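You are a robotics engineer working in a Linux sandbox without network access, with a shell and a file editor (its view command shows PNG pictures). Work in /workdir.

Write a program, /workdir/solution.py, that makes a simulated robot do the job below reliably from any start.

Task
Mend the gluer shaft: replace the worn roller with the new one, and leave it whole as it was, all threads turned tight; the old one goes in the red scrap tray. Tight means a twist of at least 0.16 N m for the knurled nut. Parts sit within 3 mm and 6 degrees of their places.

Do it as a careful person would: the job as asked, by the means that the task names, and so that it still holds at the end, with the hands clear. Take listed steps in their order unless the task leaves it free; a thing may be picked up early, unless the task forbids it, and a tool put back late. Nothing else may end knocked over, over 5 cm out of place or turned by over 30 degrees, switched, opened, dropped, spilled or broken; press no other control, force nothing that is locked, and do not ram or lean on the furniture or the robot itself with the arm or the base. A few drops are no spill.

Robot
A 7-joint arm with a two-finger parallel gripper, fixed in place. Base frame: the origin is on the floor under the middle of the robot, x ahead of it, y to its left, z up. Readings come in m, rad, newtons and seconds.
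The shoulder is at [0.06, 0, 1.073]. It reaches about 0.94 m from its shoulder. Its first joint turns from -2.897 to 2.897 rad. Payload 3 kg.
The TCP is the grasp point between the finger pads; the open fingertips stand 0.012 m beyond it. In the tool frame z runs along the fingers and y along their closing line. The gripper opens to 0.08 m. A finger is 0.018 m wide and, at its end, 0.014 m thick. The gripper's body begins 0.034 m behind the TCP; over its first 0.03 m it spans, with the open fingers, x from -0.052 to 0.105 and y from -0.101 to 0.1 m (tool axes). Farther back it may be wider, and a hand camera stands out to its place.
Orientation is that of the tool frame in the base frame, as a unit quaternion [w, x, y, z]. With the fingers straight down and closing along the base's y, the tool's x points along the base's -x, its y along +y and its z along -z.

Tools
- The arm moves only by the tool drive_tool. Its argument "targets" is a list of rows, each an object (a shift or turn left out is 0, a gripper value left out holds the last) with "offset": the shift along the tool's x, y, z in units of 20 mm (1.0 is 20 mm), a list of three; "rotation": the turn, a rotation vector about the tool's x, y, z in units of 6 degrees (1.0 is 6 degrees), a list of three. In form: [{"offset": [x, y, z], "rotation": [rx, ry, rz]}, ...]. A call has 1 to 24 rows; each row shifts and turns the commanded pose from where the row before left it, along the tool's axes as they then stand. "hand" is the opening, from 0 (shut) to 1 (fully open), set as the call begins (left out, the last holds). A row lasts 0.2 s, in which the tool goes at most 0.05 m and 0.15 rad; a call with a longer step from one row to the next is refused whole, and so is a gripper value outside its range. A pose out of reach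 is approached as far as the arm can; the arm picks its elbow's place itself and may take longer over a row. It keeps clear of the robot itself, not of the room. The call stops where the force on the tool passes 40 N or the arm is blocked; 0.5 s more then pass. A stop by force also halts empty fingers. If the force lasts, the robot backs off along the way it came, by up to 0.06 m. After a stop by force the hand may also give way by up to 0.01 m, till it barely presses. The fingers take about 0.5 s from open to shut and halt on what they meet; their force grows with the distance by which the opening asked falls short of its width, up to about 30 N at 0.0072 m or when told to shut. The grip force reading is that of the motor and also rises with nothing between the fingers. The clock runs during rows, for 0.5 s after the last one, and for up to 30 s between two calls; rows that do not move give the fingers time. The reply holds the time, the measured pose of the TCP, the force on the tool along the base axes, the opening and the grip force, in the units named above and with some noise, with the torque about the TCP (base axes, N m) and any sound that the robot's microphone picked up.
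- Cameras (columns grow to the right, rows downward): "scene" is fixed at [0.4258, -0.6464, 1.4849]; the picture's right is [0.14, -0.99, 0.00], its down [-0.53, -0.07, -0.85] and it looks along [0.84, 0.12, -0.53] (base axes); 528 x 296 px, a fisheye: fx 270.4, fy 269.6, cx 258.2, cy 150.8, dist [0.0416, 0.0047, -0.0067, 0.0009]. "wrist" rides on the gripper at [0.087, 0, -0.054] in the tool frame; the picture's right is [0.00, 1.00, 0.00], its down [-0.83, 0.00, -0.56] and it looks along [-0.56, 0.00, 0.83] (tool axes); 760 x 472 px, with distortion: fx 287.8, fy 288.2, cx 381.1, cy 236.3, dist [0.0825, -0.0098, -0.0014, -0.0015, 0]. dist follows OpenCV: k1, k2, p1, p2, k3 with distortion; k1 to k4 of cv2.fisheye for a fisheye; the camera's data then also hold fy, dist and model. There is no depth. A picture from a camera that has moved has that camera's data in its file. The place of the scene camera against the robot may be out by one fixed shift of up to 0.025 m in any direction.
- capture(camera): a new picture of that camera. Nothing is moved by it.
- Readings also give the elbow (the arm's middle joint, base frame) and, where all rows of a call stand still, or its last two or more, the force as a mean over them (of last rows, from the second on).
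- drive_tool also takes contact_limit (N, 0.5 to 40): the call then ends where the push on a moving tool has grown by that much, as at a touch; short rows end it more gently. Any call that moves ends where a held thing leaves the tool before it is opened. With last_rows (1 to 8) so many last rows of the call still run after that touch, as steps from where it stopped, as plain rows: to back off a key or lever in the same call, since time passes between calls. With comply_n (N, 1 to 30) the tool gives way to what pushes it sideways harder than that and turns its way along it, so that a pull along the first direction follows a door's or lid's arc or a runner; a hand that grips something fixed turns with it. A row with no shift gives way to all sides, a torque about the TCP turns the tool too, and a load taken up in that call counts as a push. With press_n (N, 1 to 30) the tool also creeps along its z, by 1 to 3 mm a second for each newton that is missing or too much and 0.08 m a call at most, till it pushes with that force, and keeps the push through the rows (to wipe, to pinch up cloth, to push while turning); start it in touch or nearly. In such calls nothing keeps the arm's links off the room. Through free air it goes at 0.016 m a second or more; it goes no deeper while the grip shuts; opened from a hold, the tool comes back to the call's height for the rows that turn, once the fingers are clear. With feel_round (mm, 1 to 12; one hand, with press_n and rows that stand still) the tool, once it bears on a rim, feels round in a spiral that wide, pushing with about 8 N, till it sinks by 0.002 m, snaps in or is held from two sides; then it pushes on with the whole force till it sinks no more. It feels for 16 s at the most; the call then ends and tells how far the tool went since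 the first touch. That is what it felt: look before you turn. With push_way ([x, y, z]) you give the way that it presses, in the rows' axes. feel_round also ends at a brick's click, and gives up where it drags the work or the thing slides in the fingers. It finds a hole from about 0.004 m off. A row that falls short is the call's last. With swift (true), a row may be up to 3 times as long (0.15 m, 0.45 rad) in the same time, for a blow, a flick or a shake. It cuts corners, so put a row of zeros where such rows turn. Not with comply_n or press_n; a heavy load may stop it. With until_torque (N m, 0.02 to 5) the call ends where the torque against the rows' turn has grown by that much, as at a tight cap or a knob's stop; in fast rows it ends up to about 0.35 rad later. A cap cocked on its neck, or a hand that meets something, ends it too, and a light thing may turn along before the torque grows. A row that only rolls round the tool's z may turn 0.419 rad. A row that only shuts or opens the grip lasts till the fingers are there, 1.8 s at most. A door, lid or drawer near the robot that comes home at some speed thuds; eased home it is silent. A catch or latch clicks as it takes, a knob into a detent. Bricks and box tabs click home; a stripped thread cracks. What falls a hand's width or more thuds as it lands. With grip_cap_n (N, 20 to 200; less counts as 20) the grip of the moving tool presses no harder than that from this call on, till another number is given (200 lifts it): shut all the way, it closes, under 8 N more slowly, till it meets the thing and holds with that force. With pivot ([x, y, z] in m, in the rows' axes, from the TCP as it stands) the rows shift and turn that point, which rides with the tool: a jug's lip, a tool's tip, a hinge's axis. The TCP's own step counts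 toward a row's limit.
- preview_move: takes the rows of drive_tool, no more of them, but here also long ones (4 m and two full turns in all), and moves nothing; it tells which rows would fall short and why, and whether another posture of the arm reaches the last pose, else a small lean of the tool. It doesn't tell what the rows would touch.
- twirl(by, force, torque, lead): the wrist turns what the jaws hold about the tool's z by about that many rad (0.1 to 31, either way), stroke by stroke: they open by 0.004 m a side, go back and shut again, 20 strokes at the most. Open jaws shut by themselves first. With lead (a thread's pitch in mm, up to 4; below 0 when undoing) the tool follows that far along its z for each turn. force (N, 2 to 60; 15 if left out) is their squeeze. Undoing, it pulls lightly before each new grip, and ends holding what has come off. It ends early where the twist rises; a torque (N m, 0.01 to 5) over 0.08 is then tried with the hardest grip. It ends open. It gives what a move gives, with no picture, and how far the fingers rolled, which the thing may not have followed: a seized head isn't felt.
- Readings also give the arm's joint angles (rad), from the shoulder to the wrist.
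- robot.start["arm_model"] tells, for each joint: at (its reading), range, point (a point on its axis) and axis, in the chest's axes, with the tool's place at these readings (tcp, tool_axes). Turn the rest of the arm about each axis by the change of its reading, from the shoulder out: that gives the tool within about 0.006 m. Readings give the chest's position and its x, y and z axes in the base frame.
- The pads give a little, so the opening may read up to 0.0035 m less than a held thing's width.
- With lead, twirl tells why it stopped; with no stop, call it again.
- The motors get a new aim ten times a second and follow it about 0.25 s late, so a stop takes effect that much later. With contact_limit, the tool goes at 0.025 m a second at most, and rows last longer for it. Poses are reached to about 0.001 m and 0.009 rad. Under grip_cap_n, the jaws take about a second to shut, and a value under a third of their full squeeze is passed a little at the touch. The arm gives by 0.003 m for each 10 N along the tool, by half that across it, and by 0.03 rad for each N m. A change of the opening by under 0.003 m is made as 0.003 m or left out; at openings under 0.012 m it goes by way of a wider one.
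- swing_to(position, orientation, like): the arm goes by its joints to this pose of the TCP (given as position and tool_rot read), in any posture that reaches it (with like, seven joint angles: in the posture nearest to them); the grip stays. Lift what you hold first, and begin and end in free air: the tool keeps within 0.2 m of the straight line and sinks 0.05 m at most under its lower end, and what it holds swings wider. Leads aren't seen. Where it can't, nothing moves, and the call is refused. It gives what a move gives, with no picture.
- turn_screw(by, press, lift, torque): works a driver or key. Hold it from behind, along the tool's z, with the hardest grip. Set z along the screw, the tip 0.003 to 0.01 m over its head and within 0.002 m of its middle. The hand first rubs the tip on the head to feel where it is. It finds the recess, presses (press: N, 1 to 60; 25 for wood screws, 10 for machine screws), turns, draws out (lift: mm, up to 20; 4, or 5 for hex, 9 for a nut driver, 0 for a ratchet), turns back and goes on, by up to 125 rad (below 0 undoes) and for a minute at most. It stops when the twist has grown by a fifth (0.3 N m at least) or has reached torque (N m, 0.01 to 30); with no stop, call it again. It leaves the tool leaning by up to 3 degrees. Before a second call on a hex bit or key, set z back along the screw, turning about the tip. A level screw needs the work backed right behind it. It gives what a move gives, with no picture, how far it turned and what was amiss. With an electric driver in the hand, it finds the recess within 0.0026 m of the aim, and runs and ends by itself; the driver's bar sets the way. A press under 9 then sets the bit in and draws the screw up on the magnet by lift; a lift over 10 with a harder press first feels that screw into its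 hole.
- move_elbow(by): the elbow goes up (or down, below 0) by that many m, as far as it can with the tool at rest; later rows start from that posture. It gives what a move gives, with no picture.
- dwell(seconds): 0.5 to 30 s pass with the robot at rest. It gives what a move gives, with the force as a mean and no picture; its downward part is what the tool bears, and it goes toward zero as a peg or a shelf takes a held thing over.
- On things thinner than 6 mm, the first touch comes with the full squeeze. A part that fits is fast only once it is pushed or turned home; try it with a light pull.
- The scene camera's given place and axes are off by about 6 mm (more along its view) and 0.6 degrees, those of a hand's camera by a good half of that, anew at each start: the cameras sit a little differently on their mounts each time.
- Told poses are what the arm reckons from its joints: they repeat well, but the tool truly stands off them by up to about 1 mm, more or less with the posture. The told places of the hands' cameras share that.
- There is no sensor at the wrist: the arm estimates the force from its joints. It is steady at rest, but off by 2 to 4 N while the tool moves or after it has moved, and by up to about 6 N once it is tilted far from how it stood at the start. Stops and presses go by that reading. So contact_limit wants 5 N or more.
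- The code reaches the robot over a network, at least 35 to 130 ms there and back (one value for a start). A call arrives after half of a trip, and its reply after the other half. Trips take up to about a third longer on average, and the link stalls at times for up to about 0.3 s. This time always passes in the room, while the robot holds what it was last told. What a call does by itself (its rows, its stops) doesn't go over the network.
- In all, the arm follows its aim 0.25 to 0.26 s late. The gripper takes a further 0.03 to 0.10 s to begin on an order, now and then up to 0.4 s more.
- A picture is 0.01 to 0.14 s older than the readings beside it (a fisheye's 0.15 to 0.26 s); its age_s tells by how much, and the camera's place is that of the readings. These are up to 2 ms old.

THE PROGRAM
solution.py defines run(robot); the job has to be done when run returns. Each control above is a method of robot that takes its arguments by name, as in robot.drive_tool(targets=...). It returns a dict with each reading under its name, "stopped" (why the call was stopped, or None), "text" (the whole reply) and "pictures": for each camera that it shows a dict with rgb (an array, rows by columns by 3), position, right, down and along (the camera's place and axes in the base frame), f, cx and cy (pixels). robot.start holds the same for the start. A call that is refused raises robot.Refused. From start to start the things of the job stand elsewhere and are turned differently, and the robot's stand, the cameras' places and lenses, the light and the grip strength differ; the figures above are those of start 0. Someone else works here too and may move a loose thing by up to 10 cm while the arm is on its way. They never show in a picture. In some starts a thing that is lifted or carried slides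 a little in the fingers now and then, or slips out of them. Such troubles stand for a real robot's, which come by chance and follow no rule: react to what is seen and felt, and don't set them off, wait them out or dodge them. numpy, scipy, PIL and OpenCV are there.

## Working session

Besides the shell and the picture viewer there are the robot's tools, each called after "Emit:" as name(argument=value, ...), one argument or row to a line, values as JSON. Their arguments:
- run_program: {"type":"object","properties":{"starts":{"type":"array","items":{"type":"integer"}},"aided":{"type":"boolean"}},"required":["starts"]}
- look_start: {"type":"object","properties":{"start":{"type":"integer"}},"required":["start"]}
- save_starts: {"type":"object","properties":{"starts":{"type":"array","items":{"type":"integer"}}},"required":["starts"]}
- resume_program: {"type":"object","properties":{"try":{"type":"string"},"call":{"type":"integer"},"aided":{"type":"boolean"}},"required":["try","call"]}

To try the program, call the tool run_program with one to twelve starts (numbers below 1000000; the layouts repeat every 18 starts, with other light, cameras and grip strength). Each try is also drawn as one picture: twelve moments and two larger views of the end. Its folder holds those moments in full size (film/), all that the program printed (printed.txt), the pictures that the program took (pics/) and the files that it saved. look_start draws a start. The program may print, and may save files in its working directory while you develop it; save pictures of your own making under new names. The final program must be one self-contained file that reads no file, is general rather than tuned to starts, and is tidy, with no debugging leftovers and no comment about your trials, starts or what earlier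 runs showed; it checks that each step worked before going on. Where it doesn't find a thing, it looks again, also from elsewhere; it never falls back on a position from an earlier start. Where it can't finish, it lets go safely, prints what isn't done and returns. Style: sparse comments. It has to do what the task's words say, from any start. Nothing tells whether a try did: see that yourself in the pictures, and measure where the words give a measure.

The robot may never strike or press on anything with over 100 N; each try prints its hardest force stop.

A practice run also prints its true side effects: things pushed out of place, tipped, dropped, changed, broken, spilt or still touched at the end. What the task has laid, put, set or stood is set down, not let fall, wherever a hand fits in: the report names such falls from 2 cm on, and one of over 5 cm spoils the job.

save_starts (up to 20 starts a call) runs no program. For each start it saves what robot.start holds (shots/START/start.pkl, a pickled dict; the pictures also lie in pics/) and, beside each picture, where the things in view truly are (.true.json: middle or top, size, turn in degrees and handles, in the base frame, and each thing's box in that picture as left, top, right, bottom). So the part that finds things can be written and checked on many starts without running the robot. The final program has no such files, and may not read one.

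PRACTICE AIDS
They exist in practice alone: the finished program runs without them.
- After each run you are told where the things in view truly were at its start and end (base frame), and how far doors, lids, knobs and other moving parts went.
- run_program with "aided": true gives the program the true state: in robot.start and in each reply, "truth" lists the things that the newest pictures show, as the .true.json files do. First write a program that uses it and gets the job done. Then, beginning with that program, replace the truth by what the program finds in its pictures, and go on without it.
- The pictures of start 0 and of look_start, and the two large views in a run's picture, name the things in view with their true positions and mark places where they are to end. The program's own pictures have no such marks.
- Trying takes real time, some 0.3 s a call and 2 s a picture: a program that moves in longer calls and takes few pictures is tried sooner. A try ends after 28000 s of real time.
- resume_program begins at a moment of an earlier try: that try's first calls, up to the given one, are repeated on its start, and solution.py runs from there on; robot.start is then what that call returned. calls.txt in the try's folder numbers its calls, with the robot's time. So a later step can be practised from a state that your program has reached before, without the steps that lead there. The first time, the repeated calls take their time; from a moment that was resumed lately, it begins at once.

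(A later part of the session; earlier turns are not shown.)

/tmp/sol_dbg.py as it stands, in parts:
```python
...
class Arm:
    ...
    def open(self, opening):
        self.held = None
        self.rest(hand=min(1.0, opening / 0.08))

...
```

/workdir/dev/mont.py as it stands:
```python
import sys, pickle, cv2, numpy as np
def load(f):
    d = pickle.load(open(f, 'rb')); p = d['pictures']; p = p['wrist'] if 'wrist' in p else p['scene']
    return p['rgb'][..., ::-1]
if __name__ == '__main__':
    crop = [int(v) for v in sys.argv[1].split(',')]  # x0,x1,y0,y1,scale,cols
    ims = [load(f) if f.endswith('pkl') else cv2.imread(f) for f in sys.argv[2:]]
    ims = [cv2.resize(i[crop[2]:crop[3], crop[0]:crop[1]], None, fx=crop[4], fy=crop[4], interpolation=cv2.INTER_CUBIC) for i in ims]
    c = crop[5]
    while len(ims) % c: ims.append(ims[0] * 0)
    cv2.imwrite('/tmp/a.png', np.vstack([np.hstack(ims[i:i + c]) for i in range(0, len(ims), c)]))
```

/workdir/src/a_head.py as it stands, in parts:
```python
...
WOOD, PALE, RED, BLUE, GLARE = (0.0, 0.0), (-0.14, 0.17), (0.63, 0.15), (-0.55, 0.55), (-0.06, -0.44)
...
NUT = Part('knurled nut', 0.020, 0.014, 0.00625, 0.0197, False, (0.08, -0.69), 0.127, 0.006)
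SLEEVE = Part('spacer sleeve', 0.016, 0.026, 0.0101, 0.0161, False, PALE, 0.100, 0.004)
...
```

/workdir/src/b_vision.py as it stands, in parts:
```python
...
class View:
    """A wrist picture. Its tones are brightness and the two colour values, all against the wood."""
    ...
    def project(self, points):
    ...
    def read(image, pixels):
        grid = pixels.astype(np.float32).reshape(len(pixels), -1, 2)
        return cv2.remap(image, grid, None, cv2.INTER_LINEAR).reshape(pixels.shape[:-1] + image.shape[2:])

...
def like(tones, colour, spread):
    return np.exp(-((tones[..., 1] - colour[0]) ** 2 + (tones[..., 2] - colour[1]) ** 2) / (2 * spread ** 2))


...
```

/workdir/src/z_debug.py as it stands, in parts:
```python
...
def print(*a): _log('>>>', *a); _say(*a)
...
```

Emit:
run_program(
  starts=[156,162,163,164,165,166,167,168,169,170],
  aided=true,
)

```text
start 156: the program ran to its end; ended at 483 s after 311 calls; force stops 0; side effects: none; picture: runs/053_start156/film.png
truly, at the start (base frame, m): shaft collar middle [0.689, 0.336, 0.776], turned -45.0 degrees; belt roller middle [0.689, 0.336, 0.793], turned -45.0 degrees; short spacer sleeve middle [0.689, 0.336, 0.811], turned -45.0 degrees; new roller middle [0.799, 0.161, 0.751], turned 114.0 degrees; long spacer sleeve middle [0.689, 0.336, 0.853], turned -45.0 degrees; knurled nut middle [0.689, 0.336, 0.874], turned -45.0 degrees; worn roller middle [0.689, 0.336, 0.829], turned -45.0 degrees; red scrap tray top [0.877, 0.269, 0.744], turned -45.0 degrees
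truly, at the end (base frame, m): belt roller middle [0.689, 0.336, 0.793], turned -45.0 degrees; new roller middle [0.689, 0.336, 0.829], turned 74.0 degrees; long spacer sleeve middle [0.689, 0.336, 0.853], turned 110.0 degrees; knurled nut middle [0.689, 0.336, 0.874], turned 86.0 degrees; worn roller middle [0.875, 0.269, 0.755], turned -3.0 degrees; red scrap tray top [0.877, 0.269, 0.744], turned -45.0 degrees; scrap tray middle [0.877, 0.269, 0.752], turned -45.0 degrees; leaflet middle [0.952, 0.527, 0.873], turned -56.0 degrees
Trying again: the spacer sleeve slipped out of the fingers (injected).
Trying again: the new roller slipped out of the fingers (injected).
Trying again: the spacer sleeve slipped out of the fingers (injected).
The new roller is on the shaft, the nut is tight and the worn roller is in the scrap tray.

start 162: the program ran to its end; ended at 476 s after 318 calls; force stops 0; side effects: none; picture: runs/053_start162/film.png
truly, at the start (base frame, m): shaft collar middle [0.689, 0.336, 0.776], turned -45.0 degrees; belt roller middle [0.689, 0.336, 0.793], turned -45.0 degrees; short spacer sleeve middle [0.689, 0.336, 0.811], turned -45.0 degrees; new roller middle [0.773, 0.122, 0.751], turned 125.0 degrees; long spacer sleeve middle [0.689, 0.336, 0.853], turned -45.0 degrees; knurled nut middle [0.689, 0.336, 0.874], turned -45.0 degrees; worn roller middle [0.689, 0.336, 0.829], turned -45.0 degrees; red scrap tray top [0.877, 0.269, 0.744], turned -45.0 degrees
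truly, at the end (base frame, m): belt roller middle [0.689, 0.336, 0.793], turned -45.0 degrees; new roller middle [0.689, 0.336, 0.829], turned 135.0 degrees; long spacer sleeve middle [0.689, 0.336, 0.853], turned -47.0 degrees; knurled nut middle [0.689, 0.336, 0.874], turned 68.0 degrees; worn roller middle [0.876, 0.264, 0.755], turned -4.0 degrees; red scrap tray top [0.878, 0.267, 0.744], turned -45.0 degrees; scrap tray middle [0.878, 0.267, 0.752], turned -45.0 degrees; leaflet middle [1.001, 0.505, 0.873], turned -51.0 degrees
Trying again: the knurled nut slipped out of the fingers (injected).
Trying again: the spacer sleeve slipped out of the fingers (injected).
Trying again: the spacer sleeve slipped out of the fingers (injected).
Trying again: the spacer sleeve slipped out of the fingers (injected).
The new roller is on the shaft, the nut is tight and the worn roller is in the scrap tray.

start 163: the program ran to its end; ended at 278 s after 171 calls; force stops 0; side effects: none; picture: runs/053_start163/film.png
truly, at the start (base frame, m): belt roller middle [0.3, 0.575, 0.793], turned 0.0 degrees; new roller middle [0.49, 0.444, 0.751], turned -101.0 degrees; knurled nut middle [0.3, 0.575, 0.874], turned 0.0 degrees; worn roller middle [0.3, 0.575, 0.829], turned 0.0 degrees; red scrap tray top [0.482, 0.631, 0.744], turned 120.0 degrees
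truly, at the end (base frame, m): belt roller middle [0.3, 0.575, 0.793], turned 0.0 degrees; new roller middle [0.49, 0.444, 0.751], turned -101.0 degrees; long spacer sleeve middle [0.161, 0.377, 0.756], turned 45.0 degrees; knurled nut middle [0.136, 0.502, 0.747], turned 152.0 degrees; worn roller middle [0.3, 0.575, 0.829], turned 0.0 degrees; red scrap tray top [0.482, 0.631, 0.744], turned 120.0 degrees; scrap tray middle [0.482, 0.631, 0.752], turned 120.0 degrees; leaflet middle [0.38, 0.854, 0.873], turned 2.0 degrees
Trying again: the spacer sleeve slipped out of the fingers (injected).
Trying again: the spacer sleeve slipped out of the fingers (injected).
Stopped: the spacer sleeve is nowhere to be seen. Not done: take off the sleeve, scrap the worn roller, fit the new roller, put back the sleeve, put back the nut, tighten the nut, see that the worn roller is in the tray.

start 164: the program ran to its end; ended at 604 s after 395 calls; force stops 0; side effects: shaft worn was dropped, not set down; picture: runs/053_start164/film.png
truly, at the start (base frame, m): shaft collar middle [0.675, 0.05, 0.776], turned -90.0 degrees; belt roller middle [0.675, 0.05, 0.793], turned -90.0 degrees; new roller middle [0.601, -0.075, 0.751], turned -86.0 degrees; long spacer sleeve middle [0.675, 0.05, 0.853], turned -90.0 degrees; knurled nut middle [0.675, 0.05, 0.874], turned -90.0 degrees; worn roller middle [0.675, 0.05, 0.829], turned -90.0 degrees; red scrap tray top [0.76, -0.13, 0.744], turned -90.0 degrees
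truly, at the end (base frame, m): belt roller middle [0.675, 0.05, 0.793], turned -90.0 degrees; new roller middle [0.675, 0.05, 0.829], turned -90.0 degrees; long spacer sleeve middle [0.675, 0.05, 0.853], turned -89.0 degrees; knurled nut middle [0.675, 0.05, 0.874], turned -46.0 degrees; worn roller middle [0.75, -0.113, 0.755], turned -57.0 degrees; red scrap tray top [0.76, -0.131, 0.744], turned -90.0 degrees; scrap tray middle [0.76, -0.131, 0.752], turned -90.0 degrees; leaflet middle [0.994, 0.044, 0.873], turned -80.0 degrees
Trying again: the knurled nut slipped out of the fingers (injected).
Trying again: the knurled nut does not come off the shaft.
Trying again: the knurled nut does not come off the shaft.
Trying again: the worn roller slipped out of the fingers (injected).
Trying again: the worn roller slipped out of the fingers (injected).
Trying again: the hand does not fit round the worn roller.
Trying again: the hand does not fit round the worn roller.
Trying again: the hand does not fit round the worn roller.
Trying again: the hand does not fit round the worn roller.
Trying again: the hand does not fit round the worn roller.
Trying again: the hand does not fit round the worn roller.
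Trying again: the hand does not fit round the worn roller.
Trying again: the hand does not fit round the worn roller.
Trying again: the spacer sleeve slipped out of the fingers (injected).
The new roller is on the shaft, the nut is tight and the worn roller is in the scrap tray.

start 165: the program ran to its end; ended at 166 s after 109 calls; force stops 0; side effects: none; picture: runs/053_start165/film.png
truly, at the start (base frame, m): shaft collar middle [0.725, 0.0, 0.776], turned -90.0 degrees; belt roller middle [0.725, 0.0, 0.793], turned -90.0 degrees; short spacer sleeve middle [0.725, 0.0, 0.811], turned -90.0 degrees; new roller middle [0.578, -0.173, 0.751], turned 67.0 degrees; long spacer sleeve middle [0.725, 0.0, 0.853], turned -90.0 degrees; knurled nut middle [0.725, 0.0, 0.874], turned -90.0 degrees; worn roller middle [0.725, 0.0, 0.829], turned -90.0 degrees; red scrap tray top [0.779, -0.155, 0.744], turned 102.0 degrees
truly, at the end (base frame, m): belt roller middle [0.725, 0.0, 0.793], turned -90.0 degrees; new roller middle [0.578, -0.173, 0.751], turned 67.0 degrees; long spacer sleeve middle [0.725, 0.0, 0.853], turned -90.0 degrees; worn roller middle [0.725, 0.0, 0.829], turned -90.0 degrees; red scrap tray top [0.779, -0.155, 0.744], turned 102.0 degrees; scrap tray middle [0.779, -0.155, 0.752], turned 102.0 degrees; leaflet middle [0.993, -0.003, 0.873], turned -94.0 degrees
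Trying again: the knurled nut slipped out of the fingers.
Stopped: the knurled nut is nowhere to be seen. Not done: take off the nut, take off the sleeve, scrap the worn roller, fit the new roller, put back the sleeve, put back the nut, tighten the nut, see that the worn roller is in the tray.

start 166: the program ran to its end; ended at 488 s after 337 calls; force stops 0; side effects: shaft worn was dropped, not set down; picture: runs/053_start166/film.png
truly, at the start (base frame, m): belt roller middle [0.0, 0.575, 0.793], turned 0.0 degrees; new roller middle [0.023, 0.492, 0.751], turned 96.0 degrees; long spacer sleeve middle [0.0, 0.575, 0.853], turned 0.0 degrees; knurled nut middle [0.0, 0.575, 0.874], turned 0.0 degrees; worn roller middle [0.0, 0.575, 0.829], turned 0.0 degrees; red scrap tray top [0.155, 0.551, 0.744], turned -114.0 degrees; scrap tray middle [0.155, 0.551, 0.752], turned -114.0 degrees
truly, at the end (base frame, m): shaft collar middle [0.0, 0.575, 0.776], turned 0.0 degrees; belt roller middle [0.0, 0.575, 0.793], turned 0.0 degrees; new roller middle [0.0, 0.575, 0.829], turned 60.0 degrees; long spacer sleeve middle [0.0, 0.576, 0.853], turned -2.0 degrees; knurled nut middle [0.0, 0.575, 0.874], turned 117.0 degrees; worn roller middle [0.158, 0.552, 0.755], turned 128.0 degrees; red scrap tray top [0.156, 0.551, 0.744], turned -114.0 degrees; scrap tray middle [0.156, 0.551, 0.752], turned -114.0 degrees; leaflet middle [-0.06, 0.805, 0.873], turned -15.0 degrees
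Trying again: the worn roller slipped out of the fingers (injected).
Trying again: the worn roller slipped out of the fingers (injected).
Trying again: the new roller slipped out of the fingers (injected).
Trying again: the spacer sleeve slipped out of the fingers (injected).
The new roller is on the shaft, the nut is tight and the worn roller is in the scrap tray.

start 167: the program ran to its end; ended at 595 s after 387 calls; force stops 0; side effects: shaft worn was dropped, not set down; picture: runs/053_start167/film.png
truly, at the start (base frame, m): shaft collar middle [0.15, 0.725, 0.776], turned 0.0 degrees; belt roller middle [0.15, 0.725, 0.793], turned 0.0 degrees; short spacer sleeve middle [0.15, 0.725, 0.811], turned 0.0 degrees; new roller middle [0.303, 0.766, 0.751], turned 139.0 degrees; long spacer sleeve middle [0.15, 0.725, 0.853], turned 0.0 degrees; knurled nut middle [0.15, 0.725, 0.874], turned 0.0 degrees; worn roller middle [0.15, 0.725, 0.829], turned 0.0 degrees; red scrap tray top [0.247, 0.629, 0.744], turned 69.0 degrees
truly, at the end (base frame, m): shaft collar middle [0.15, 0.725, 0.776], turned 0.0 degrees; belt roller middle [0.15, 0.725, 0.793], turned 0.0 degrees; short spacer sleeve middle [0.15, 0.725, 0.811], turned 0.0 degrees; new roller middle [0.15, 0.725, 0.829], turned 0.0 degrees; long spacer sleeve middle [0.15, 0.725, 0.853], turned -22.0 degrees; knurled nut middle [0.15, 0.725, 0.874], turned 46.0 degrees; worn roller middle [0.258, 0.611, 0.755], turned 124.0 degrees; red scrap tray top [0.247, 0.632, 0.744], turned 69.0 degrees; scrap tray middle [0.247, 0.632, 0.752], turned 69.0 degrees
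Trying again: the knurled nut slipped out of the fingers (injected).
Trying again: the knurled nut slipped out of the fingers (injected).
Trying again: the worn roller slipped out of the fingers (injected).
Trying again: the hand does not fit round the worn roller.
Trying again: the hand does not fit round the worn roller.
Trying again: the hand does not fit round the worn roller.
Trying again: the hand does not fit round the worn roller.
Trying again: the hand does not fit round the worn roller.
Trying again: the hand does not fit round the worn roller.
Trying again: the hand does not fit round the worn roller.
Trying again: the hand does not fit round the worn roller.
Trying again: the new roller slipped out of the fingers (injected).
Trying again: the spacer sleeve slipped out of the fingers.
Trying again: the spacer sleeve slipped out of the fingers.
The new roller is on the shaft, the nut is tight and the worn roller is in the scrap tray.

start 168: the program ran to its end; ended at 358 s after 227 calls; force stops 0; side effects: shaft orange on the floor; picture: runs/053_start168/film.png
truly, at the start (base frame, m): shaft collar middle [0.477, 0.548, 0.776], turned -45.0 degrees; belt roller middle [0.477, 0.548, 0.793], turned -45.0 degrees; short spacer sleeve middle [0.477, 0.548, 0.811], turned -45.0 degrees; new roller middle [0.584, 0.375, 0.751], turned -58.0 degrees; long spacer sleeve middle [0.477, 0.548, 0.853], turned -45.0 degrees; knurled nut middle [0.477, 0.548, 0.874], turned -45.0 degrees; worn roller middle [0.477, 0.548, 0.829], turned -45.0 degrees; red scrap tray top [0.664, 0.481, 0.744], turned -45.0 degrees
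truly, at the end (base frame, m): belt roller middle [0.477, 0.548, 0.793], turned -45.0 degrees; short spacer sleeve middle [0.477, 0.548, 0.811], turned -45.0 degrees; long spacer sleeve middle [0.237, 0.481, 0.756], turned -94.0 degrees; knurled nut middle [0.313, 0.622, 0.747], turned 103.0 degrees; worn roller middle [0.675, 0.478, 0.755], turned 176.0 degrees; red scrap tray top [0.674, 0.476, 0.744], turned -37.0 degrees; scrap tray middle [0.674, 0.476, 0.752], turned -37.0 degrees; leaflet middle [0.763, 0.777, 0.873], turned -38.0 degrees
Trying again: the spacer sleeve slipped out of the fingers (injected).
Trying again: the worn roller slipped out of the fingers (injected).
Trying again: the worn roller slipped out of the fingers (injected).
Trying again: the new roller slipped out of the fingers (injected).
Stopped: the new roller is nowhere to be seen. Not done: fit the new roller, put back the sleeve, put back the nut, tighten the nut, see that the worn roller is in the tray.

start 169: the program ran to its end; ended at 372 s after 236 calls; force stops 0; side effects: shaft sleeve on the floor; picture: runs/053_start169/film.png
truly, at the start (base frame, m): shaft collar middle [0.583, 0.583, 0.776], turned -45.0 degrees; belt roller middle [0.583, 0.583, 0.793], turned -45.0 degrees; short spacer sleeve middle [0.583, 0.583, 0.811], turned -45.0 degrees; new roller middle [0.555, 0.485, 0.751], turned -30.0 degrees; long spacer sleeve middle [0.583, 0.583, 0.853], turned -45.0 degrees; knurled nut middle [0.583, 0.583, 0.874], turned -45.0 degrees; worn roller middle [0.583, 0.583, 0.829], turned -45.0 degrees; red scrap tray top [0.677, 0.41, 0.744], turned -6.0 degrees
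truly, at the end (base frame, m): belt roller middle [0.583, 0.583, 0.793], turned -45.0 degrees; new roller middle [0.584, 0.583, 0.829], turned 15.0 degrees; knurled nut middle [0.407, 0.546, 0.747], turned 102.0 degrees; worn roller middle [0.679, 0.413, 0.755], turned -39.0 degrees; red scrap tray top [0.677, 0.41, 0.744], turned -5.0 degrees; scrap tray middle [0.677, 0.41, 0.752], turned -5.0 degrees; leaflet middle [0.757, 0.79, 0.873], turned -48.0 degrees
Trying again: the spacer sleeve slipped out of the fingers (injected).
Trying again: the new roller slipped out of the fingers (injected).
Trying again: the spacer sleeve slipped out of the fingers (injected).
Stopped: the spacer sleeve is nowhere to be seen. Not done: put back the sleeve, put back the nut, tighten the nut, see that the worn roller is in the tray.

start 170: the program ran to its end; ended at 541 s after 356 calls; force stops 0; side effects: none; picture: runs/053_start170/film.png
truly, at the start (base frame, m): belt roller middle [0.477, 0.548, 0.793], turned -45.0 degrees; new roller middle [0.457, 0.417, 0.751], turned -82.0 degrees; long spacer sleeve middle [0.477, 0.548, 0.853], turned -45.0 degrees; knurled nut middle [0.477, 0.548, 0.874], turned -45.0 degrees; worn roller middle [0.477, 0.548, 0.829], turned -45.0 degrees; red scrap tray top [0.665, 0.481, 0.744], turned -45.0 degrees
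truly, at the end (base frame, m): belt roller middle [0.477, 0.548, 0.793], turned -46.0 degrees; new roller middle [0.478, 0.548, 0.829], turned -105.0 degrees; long spacer sleeve middle [0.477, 0.549, 0.853], turned -46.0 degrees; knurled nut middle [0.477, 0.548, 0.874], turned 86.0 degrees; worn roller middle [0.667, 0.482, 0.755], turned -63.0 degrees; red scrap tray top [0.665, 0.481, 0.744], turned -45.0 degrees; scrap tray middle [0.665, 0.481, 0.752], turned -45.0 degrees; leaflet middle [0.674, 0.727, 0.873], turned -45.0 degrees
Trying again: the worn roller slipped out of the fingers (injected).
Trying again: the worn roller slipped out of the fingers (injected).
Trying again: the worn roller slipped out of the fingers (injected).
Trying again: the new roller slipped out of the fingers (injected).
The new roller is on the shaft, the nut is tight and the worn roller is in the scrap tray.
```

```bash
cd /workdir; n=$(grep -n ">>> Trying" runs/053_start165/log.txt | head -1 | cut -d: -f1); sed -n "$((n-10)),\$p" runs/053_start165/log.txt | sed 's/q=\[[^]]*\]//' | grep -v "find_tray\|new roller" | cut -c1-230
```

```text
#62 113.0 set_aside.free.unscrew.stroke.open.rest n=1 {'hand': 0.6499999999999999} p=[0.7252, -0.0002, 0.8876] F=[0.8, -1.4, 1.9] Tz=0.0 w=0.0526 g=0.2   
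#63 115.4 set_aside.free.unscrew._go2 n=9  p=[0.7248, 0.0001, 0.8873] F=[0.8, -0.2, 1.6] Tz=-0.04 w=0.0526 g=0.0   
#64 SHOT 8 set_aside.free.unscrew.gap.look
      find_on_shaft knurled nut gap 10.76 true [0.725, 0.0, 0.884] -35.0 (0.0s)
#65 116.6 set_aside.free.take_off.lift_off.grip.feel._go2 n=2 {'contact_limit': 8} p=[0.7248, -0.0, 0.8911] F=[-0.2, 0.0, 1.8] Tz=0.04 w=0.0526 g=0.0   
#66 117.8 set_aside.free.take_off.lift_off.grip.shut_on.rest n=1 {'hand': 0.0, 'grip_cap_n': 25} p=[0.7248, 0.0001, 0.891] F=[0.0, 0.2, 1.9] Tz=0.05 w=0.0396 g=23.3   
#67 118.6 set_aside.free.take_off.lift_off.grip.shut_on.rest n=1 {'hand': 0.0, 'grip_cap_n': 200} p=[0.7248, 0.0001, 0.891] F=[0.0, 0.2, 1.8] Tz=0.05 w=0.0394 g=32.4   
#68 120.4 set_aside.free.take_off.lift_off.draw_off.feel._go2 n=6 {'contact_limit': 10} p=[0.7248, 0.0002, 0.901] F=[0.8, 0.6, -0.1] Tz=0.07 w=0.0394 g=32.3   
#69 121.3 set_aside.free.take_off.lift_off._go2 n=1  p=[0.7249, 0.0001, 0.9294] F=[0.4, 0.4, -1.0] Tz=0.18 w=0.0394 g=33.2   
#71 122.9 set_aside.park._ap.approach.travel._go2 n=5  p=[0.6731, 0.089, 0.9301] F=[-0.2, -1.8, 2.3] Tz=-0.03 w=0.0 g=25.9  STOP stopped in row 3: the held thing left the tool; the commanded pose is  ['heard: thud']
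>>> Trying again: the knurled nut slipped out of the fingers.
#72 125.1 recover.rest n=8  p=[0.6732, 0.0891, 0.9303] F=[0.4, -1.9, 1.9] Tz=-0.08 w=0.0 g=25.3   
#73 126.2 recover.open.rest n=1 {'hand': 0.1} p=[0.6732, 0.0891, 0.9303] F=[0.4, -2.0, 2.0] Tz=-0.07 w=0.0079 g=0.1   
#74 127.4 set_aside.search.open.rest n=1 {'hand': 1.0} p=[0.6732, 0.0891, 0.9302] F=[0.2, -2.0, 2.1] Tz=-0.07 w=0.0799 g=0.1   
#76 128.8 set_aside.search.travel._go2 n=3  p=[0.6134, 0.0803, 0.9891] F=[0.0, -0.2, 1.9] Tz=0.11 w=0.0799 g=0.0   
#77 SHOT 9 set_aside.search.scan.look
#79 132.1 set_aside.search.travel._go2 n=11  p=[0.6828, 0.0299, 0.9895] F=[0.9, 0.6, 2.6] Tz=0.1 w=0.0799 g=0.1   
#80 SHOT 10 set_aside.search.scan.look
#82 135.8 set_aside.search.travel._go2 n=12  p=[0.7332, 0.0954, 0.9894] F=[0.6, -0.1, 2.1] Tz=0.03 w=0.0799 g=0.1   
#83 SHOT 11 set_aside.search.scan.look
#85 141.8 set_aside.search.travel._go2 n=24  p=[0.4602, 0.0002, 0.9885] F=[0.3, -1.0, 1.3] Tz=0.12 w=0.0799 g=0.0   
#86 SHOT 12 set_aside.search.scan.look
#88 144.8 set_aside.search.travel._go2 n=9  p=[0.7267, 0.1959, 0.9904] F=[-0.4, -1.1, 1.3] Tz=0.07 w=0.0799 g=0.1   
#89 SHOT 13 set_aside.search.scan.look
#91 147.9 set_aside.search.travel._go2 n=10  p=[0.7262, -0.1949, 0.9896] F=[2.5, -1.9, 2.0] Tz=0.02 w=0.0799 g=0.0   
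#92 SHOT 14 set_aside.search.scan.look
#94 150.2 set_aside.search.travel._go2 n=6  p=[0.6642, -0.0, 0.9893] F=[-0.8, -1.6, 1.1] Tz=0.1 w=0.0799 g=0.0   
#95 SHOT 15 set_aside.search.scan.look
#97 153.6 set_aside.search.travel._go2 n=11  p=[0.5065, -0.0594, 0.9901] F=[-0.6, -1.4, 0.9] Tz=0.01 w=0.0799 g=0.1   
#98 SHOT 16 set_aside.search.scan.look
#100 156.4 set_aside.search.travel._go2 n=9  p=[0.7952, 0.1533, 0.9898] F=[0.8, -1.3, 2.5] Tz=-0.02 w=0.0799 g=0.0   
#101 SHOT 17 set_aside.search.scan.look
#103 160.5 set_aside.search.travel._go2 n=11  p=[0.7606, -0.2662, 0.9897] F=[0.7, -1.1, 1.8] Tz=-0.01 w=0.0799 g=0.0   
#104 SHOT 18 set_aside.search.scan.look
#106 163.7 set_aside.search.travel._go2 n=6  p=[0.727, -0.0606, 0.9896] F=[1.4, -0.4, 2.7] Tz=-0.09 w=0.0799 g=0.1   
#107 SHOT 19 set_aside.search.scan.look
#108 164.9 finish.open.rest n=1 {'hand': 1.0} p=[0.727, -0.0606, 0.9897] F=[1.4, -0.6, 2.8] Tz=-0.1 w=0.0799 g=0.1   
#109 165.7 finish._go2 n=1  p=[0.727, -0.0606, 0.9897] F=[1.5, -0.6, 2.9] Tz=-0.09 w=0.0799 g=0.2   
cpu 7.457675782
```

View /workdir/runs/053_start165/film.png

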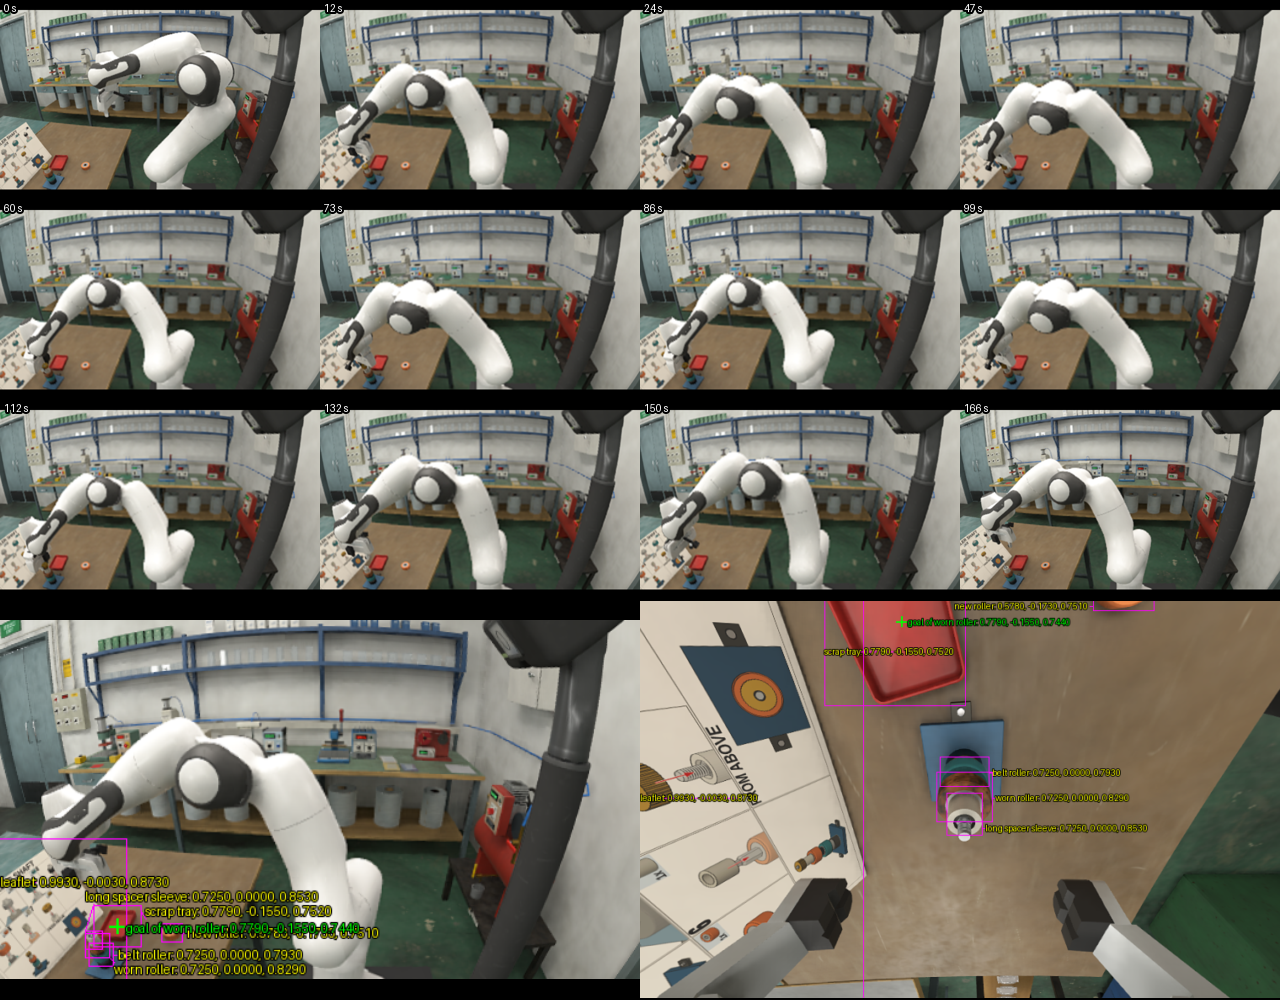

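```bash
cd /workdir; python - <<'E'
import pickle,glob
for f in sorted(glob.glob('runs/053_start165/*.pkl')):
    d=pickle.load(open(f,'rb'))
    print(f[-22:],[ (t['centre'],t['tilt']) for t in d.get('truth',[]) if 'nut' in t['name']])
E
python dev/mont.py 0,760,0,472,1,2 runs/053_start165/{09,10,12,13,16,17}_*.pkl
```

```text
start165/01_survey.pkl [([0.725, 0.0, 0.874], 0)]
start165/02_survey.pkl [([0.725, 0.0, 0.874], 0)]
start165/03_survey.pkl [([0.725, 0.0, 0.874], 0)]
start165/04_survey.pkl [([0.725, 0.0, 0.874], 0)]
start165/05_survey.pkl [([0.725, 0.0, 0.874], 0)]
start165/06_survey.pkl [([0.725, 0.0, 0.874], 0)]
rt165/07_set_aside.pkl [([0.725, 0.0, 0.874], 0)]
rt165/08_set_aside.pkl [([0.725, 0.0, 0.884], 0)]
rt165/09_set_aside.pkl [([1.375, 0.479, 0.76], 90)]
rt165/10_set_aside.pkl [([1.375, 0.479, 0.76], 90)]
rt165/11_set_aside.pkl [([1.375, 0.479, 0.76], 90)]
rt165/12_set_aside.pkl [([1.375, 0.479, 0.76], 90)]
rt165/13_set_aside.pkl [([1.375, 0.479, 0.76], 90)]
rt165/14_set_aside.pkl [([1.375, 0.479, 0.76], 90)]
rt165/15_set_aside.pkl [([1.375, 0.479, 0.76], 90)]
rt165/16_set_aside.pkl [([1.375, 0.479, 0.76], 90)]
rt165/17_set_aside.pkl [([1.375, 0.479, 0.76], 90)]
rt165/18_set_aside.pkl [([1.375, 0.479, 0.76], 90)]
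rt165/19_set_aside.pkl [([1.375, 0.479, 0.76], 90)]
```

View /tmp/a.png

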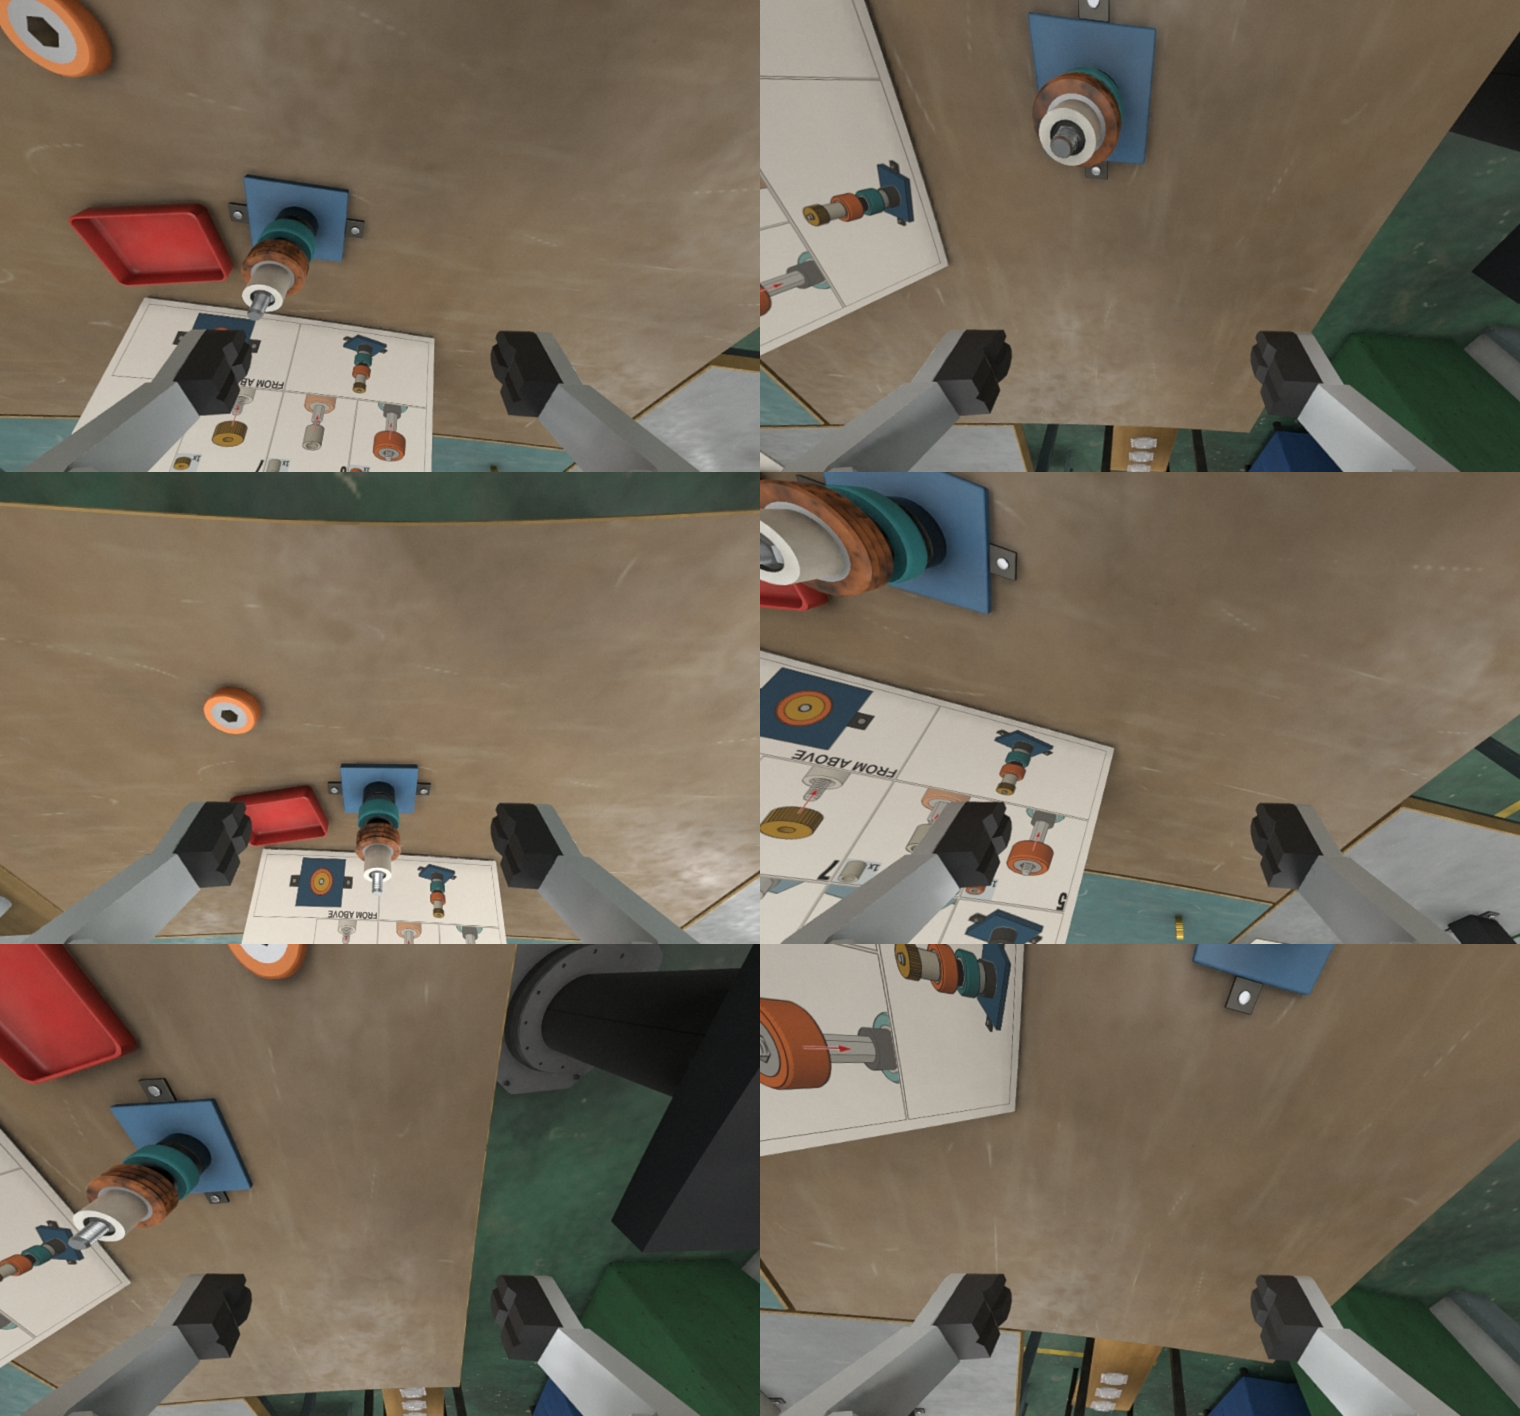

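```bash
cd /workdir; n=$(grep -n ">>> Trying" runs/053_start163/log.txt | tail -1 | cut -d: -f1); sed -n "$((n-3)),\$p" runs/053_start163/log.txt | sed 's/q=\[[^]]*\]//' | grep -v "find_tray\|new roller\|knurled" | cut -c1-170 | head -40
```

```text
#105 171.2 set_aside.park._ap.approach.travel._go2 n=3  p=[0.3102, 0.4852, 0.9296] F=[0.0, 0.1, 0.6] Tz=0.02 w=0.0316 g=33.2   
INJECT spacer sleeve [0.3102 0.4852 0.9296] lean 0.0 foot dist 0.09
#106 172.1 set_aside.park._ap.approach.travel._go2 n=2 {'hand': 0.475} p=[0.3145, 0.4403, 0.93] F=[-0.2, -0.2, 0.4] Tz=-0.02 w=0.0378 g=0.1   ['heard: thud']
>>> Trying again: the spacer sleeve slipped out of the fingers (injected).
#107 174.3 recover.rest n=8  p=[0.3144, 0.4405, 0.9299] F=[-0.4, -0.1, 0.4] Tz=0.0 w=0.0378 g=0.0   
#108 175.2 recover.open.rest n=1 {'hand': 0.5725} p=[0.3144, 0.4405, 0.9298] F=[-0.4, -0.1, 0.4] Tz=-0.01 w=0.0456 g=0.0   
#109 176.2 set_aside.search.open.rest n=1 {'hand': 1.0} p=[0.3145, 0.4405, 0.9299] F=[-0.4, -0.2, 0.4] Tz=-0.01 w=0.0798 g=0.0   
#111 177.4 set_aside.search.travel._go2 n=3  p=[0.2837, 0.3893, 0.9897] F=[1.1, 0.4, -1.0] Tz=0.03 w=0.0798 g=0.0   
#112 SHOT 16 set_aside.search.scan.look
      find_lying spacer sleeve [0.1605 0.3782 0.7689] axis 0.00 share 0.90 err [-0.5  1.2 -0.1] yaw 0.0 truetilt 90 (0.1s)
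#114 181.3 set_aside.search.look_down_on.travel._go2 n=4  p=[0.173, 0.4267, 0.9304] F=[0.4, -0.5, 1.8] Tz=-0.14 w=0.0798 g=0.0   
#115 SHOT 17 set_aside.search.look_down_on.scan.look
#117 186.9 set_aside.search.look_down_on.travel._go2 n=12  p=[0.1123, 0.3898, 0.9302] F=[0.0, 1.3, -0.1] Tz=-0.22 w=0.0798 g=0.1   
#118 SHOT 18 set_aside.search.look_down_on.scan.look
#120 191.9 set_aside.search.look_down_on.travel._go2 n=11  p=[0.145, 0.3304, 0.93] F=[-1.0, -0.4, 0.2] Tz=-0.06 w=0.0798 g=0.2   
#121 SHOT 19 set_aside.search.look_down_on.scan.look
#123 197.2 set_aside.search.travel._go2 n=14  p=[0.3684, 0.4118, 0.9901] F=[-0.8, -0.3, 1.0] Tz=-0.15 w=0.0798 g=0.0   
#124 SHOT 20 set_aside.search.scan.look
      find_lying spacer sleeve [0.1594 0.3779 0.7689] axis 0.00 share 0.95 err [-1.6  0.9 -0.1] yaw 0.0 truetilt 90 (0.1s)
#126 202.4 set_aside.search.look_down_on.travel._go2 n=9  p=[0.1716, 0.4264, 0.93] F=[0.5, -0.3, 0.2] Tz=0.01 w=0.0798 g=0.0   
#127 SHOT 21 set_aside.search.look_down_on.scan.look
#129 208.1 set_aside.search.look_down_on.travel._go2 n=12  p=[0.1106, 0.389, 0.9302] F=[0.1, 1.3, 0.4] Tz=-0.1 w=0.0798 g=0.0   
#130 SHOT 22 set_aside.search.look_down_on.scan.look
#132 213.2 set_aside.search.look_down_on.travel._go2 n=11  p=[0.145, 0.3301, 0.9297] F=[-0.2, 0.1, 0.1] Tz=-0.04 w=0.0798 g=0.2   
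#133 SHOT 23 set_aside.search.look_down_on.scan.look
#135 217.4 set_aside.search.travel._go2 n=7  p=[0.3475, 0.4912, 0.9897] F=[-0.8, 0.9, 1.3] Tz=-0.14 w=0.0798 g=0.1   
#136 SHOT 24 set_aside.search.scan.look
#138 225.0 set_aside.search.travel._go2 n=22  p=[0.2139, 0.3683, 0.9896] F=[0.9, 0.8, 0.6] Tz=-0.13 w=0.0798 g=0.0   
#139 SHOT 25 set_aside.search.scan.look
#141 230.0 set_aside.search.travel._go2 n=8  p=[0.1218, 0.6515, 0.9897] F=[0.5, -0.1, 1.5] Tz=-0.06 w=0.0798 g=0.0   
#142 SHOT 26 set_aside.search.scan.look
#144 234.2 set_aside.search.travel._go2 n=10  p=[0.4802, 0.5014, 0.9902] F=[-0.4, 0.6, -0.5] Tz=-0.03 w=0.0798 g=0.0   
#145 SHOT 27 set_aside.search.scan.look
#147 236.5 set_aside.search.travel._go2 n=6  p=[0.2769, 0.5197, 0.9896] F=[0.6, -1.3, 0.0] Tz=-0.2 w=0.0798 g=0.1   
#148 SHOT 28 set_aside.search.scan.look
#150 241.7 set_aside.search.travel._go2 n=11  p=[0.271, 0.3504, 0.9892] F=[-0.4, 0.5, -0.4] Tz=-0.04 w=0.0798 g=0.0   
#151 SHOT 29 set_aside.search.scan.look
      find_lying spacer sleeve [0.1602 0.3781 0.7689] axis 0.00 share 0.95 err [-0.8  1.1 -0.1] yaw 0.0 truetilt 90 (0.1s)
#153 247.4 set_aside.search.look_down_on.travel._go2 n=10  p=[0.1721, 0.4269, 0.9292] F=[1.0, 0.1, 1.6] Tz=-0.07 w=0.0798 g=0.1   
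#154 SHOT 30 set_aside.search.look_down_on.scan.look
```

```bash
cd /workdir; cat > dev/lyq.py <<'E'
import sys, pickle, glob, re, time, numpy as np
src='\n'.join(open(f'/workdir/src/{p}.py').read() for p in ['a_head','b_vision','c_arm','d_bench','e_job'])
exec(src)
ims=[]
for k in (16,17,18,19):
    d=pickle.load(open(glob.glob(f'runs/053_start163/{k:02d}_*.pkl')[0],'rb')); j=d['job']
    view=View(d['pictures']['wrist'],j['wood'],j['mount']); part=SLEEVE
    rivals = [like(view.tones, colour, 1) for colour in (WOOD, RED, BLUE, PALE, NUT.colour) if colour != part.colour]
    mask = np.uint8(view.open * like(view.tones, part.colour, 1) > np.max(rivals, 0) - 0.005)
    u,v=view.project(np.array([0.161,0.377,0.756])).astype(int)
    sl=np.s_[max(0,v-70):max(0,v-70)+140,u-70:u+70]
    ims.append(np.vstack([cv2.resize(a,None,fx=2.5,fy=2.5,interpolation=cv2.INTER_NEAREST) for a in (d['pictures']['wrist']['rgb'][sl][...,::-1],np.dstack([mask[sl]*255]*3))]))
cv2.imwrite('/tmp/a.png',np.hstack(ims))
E
python dev/lyq.py
```

```text
(no output)
```

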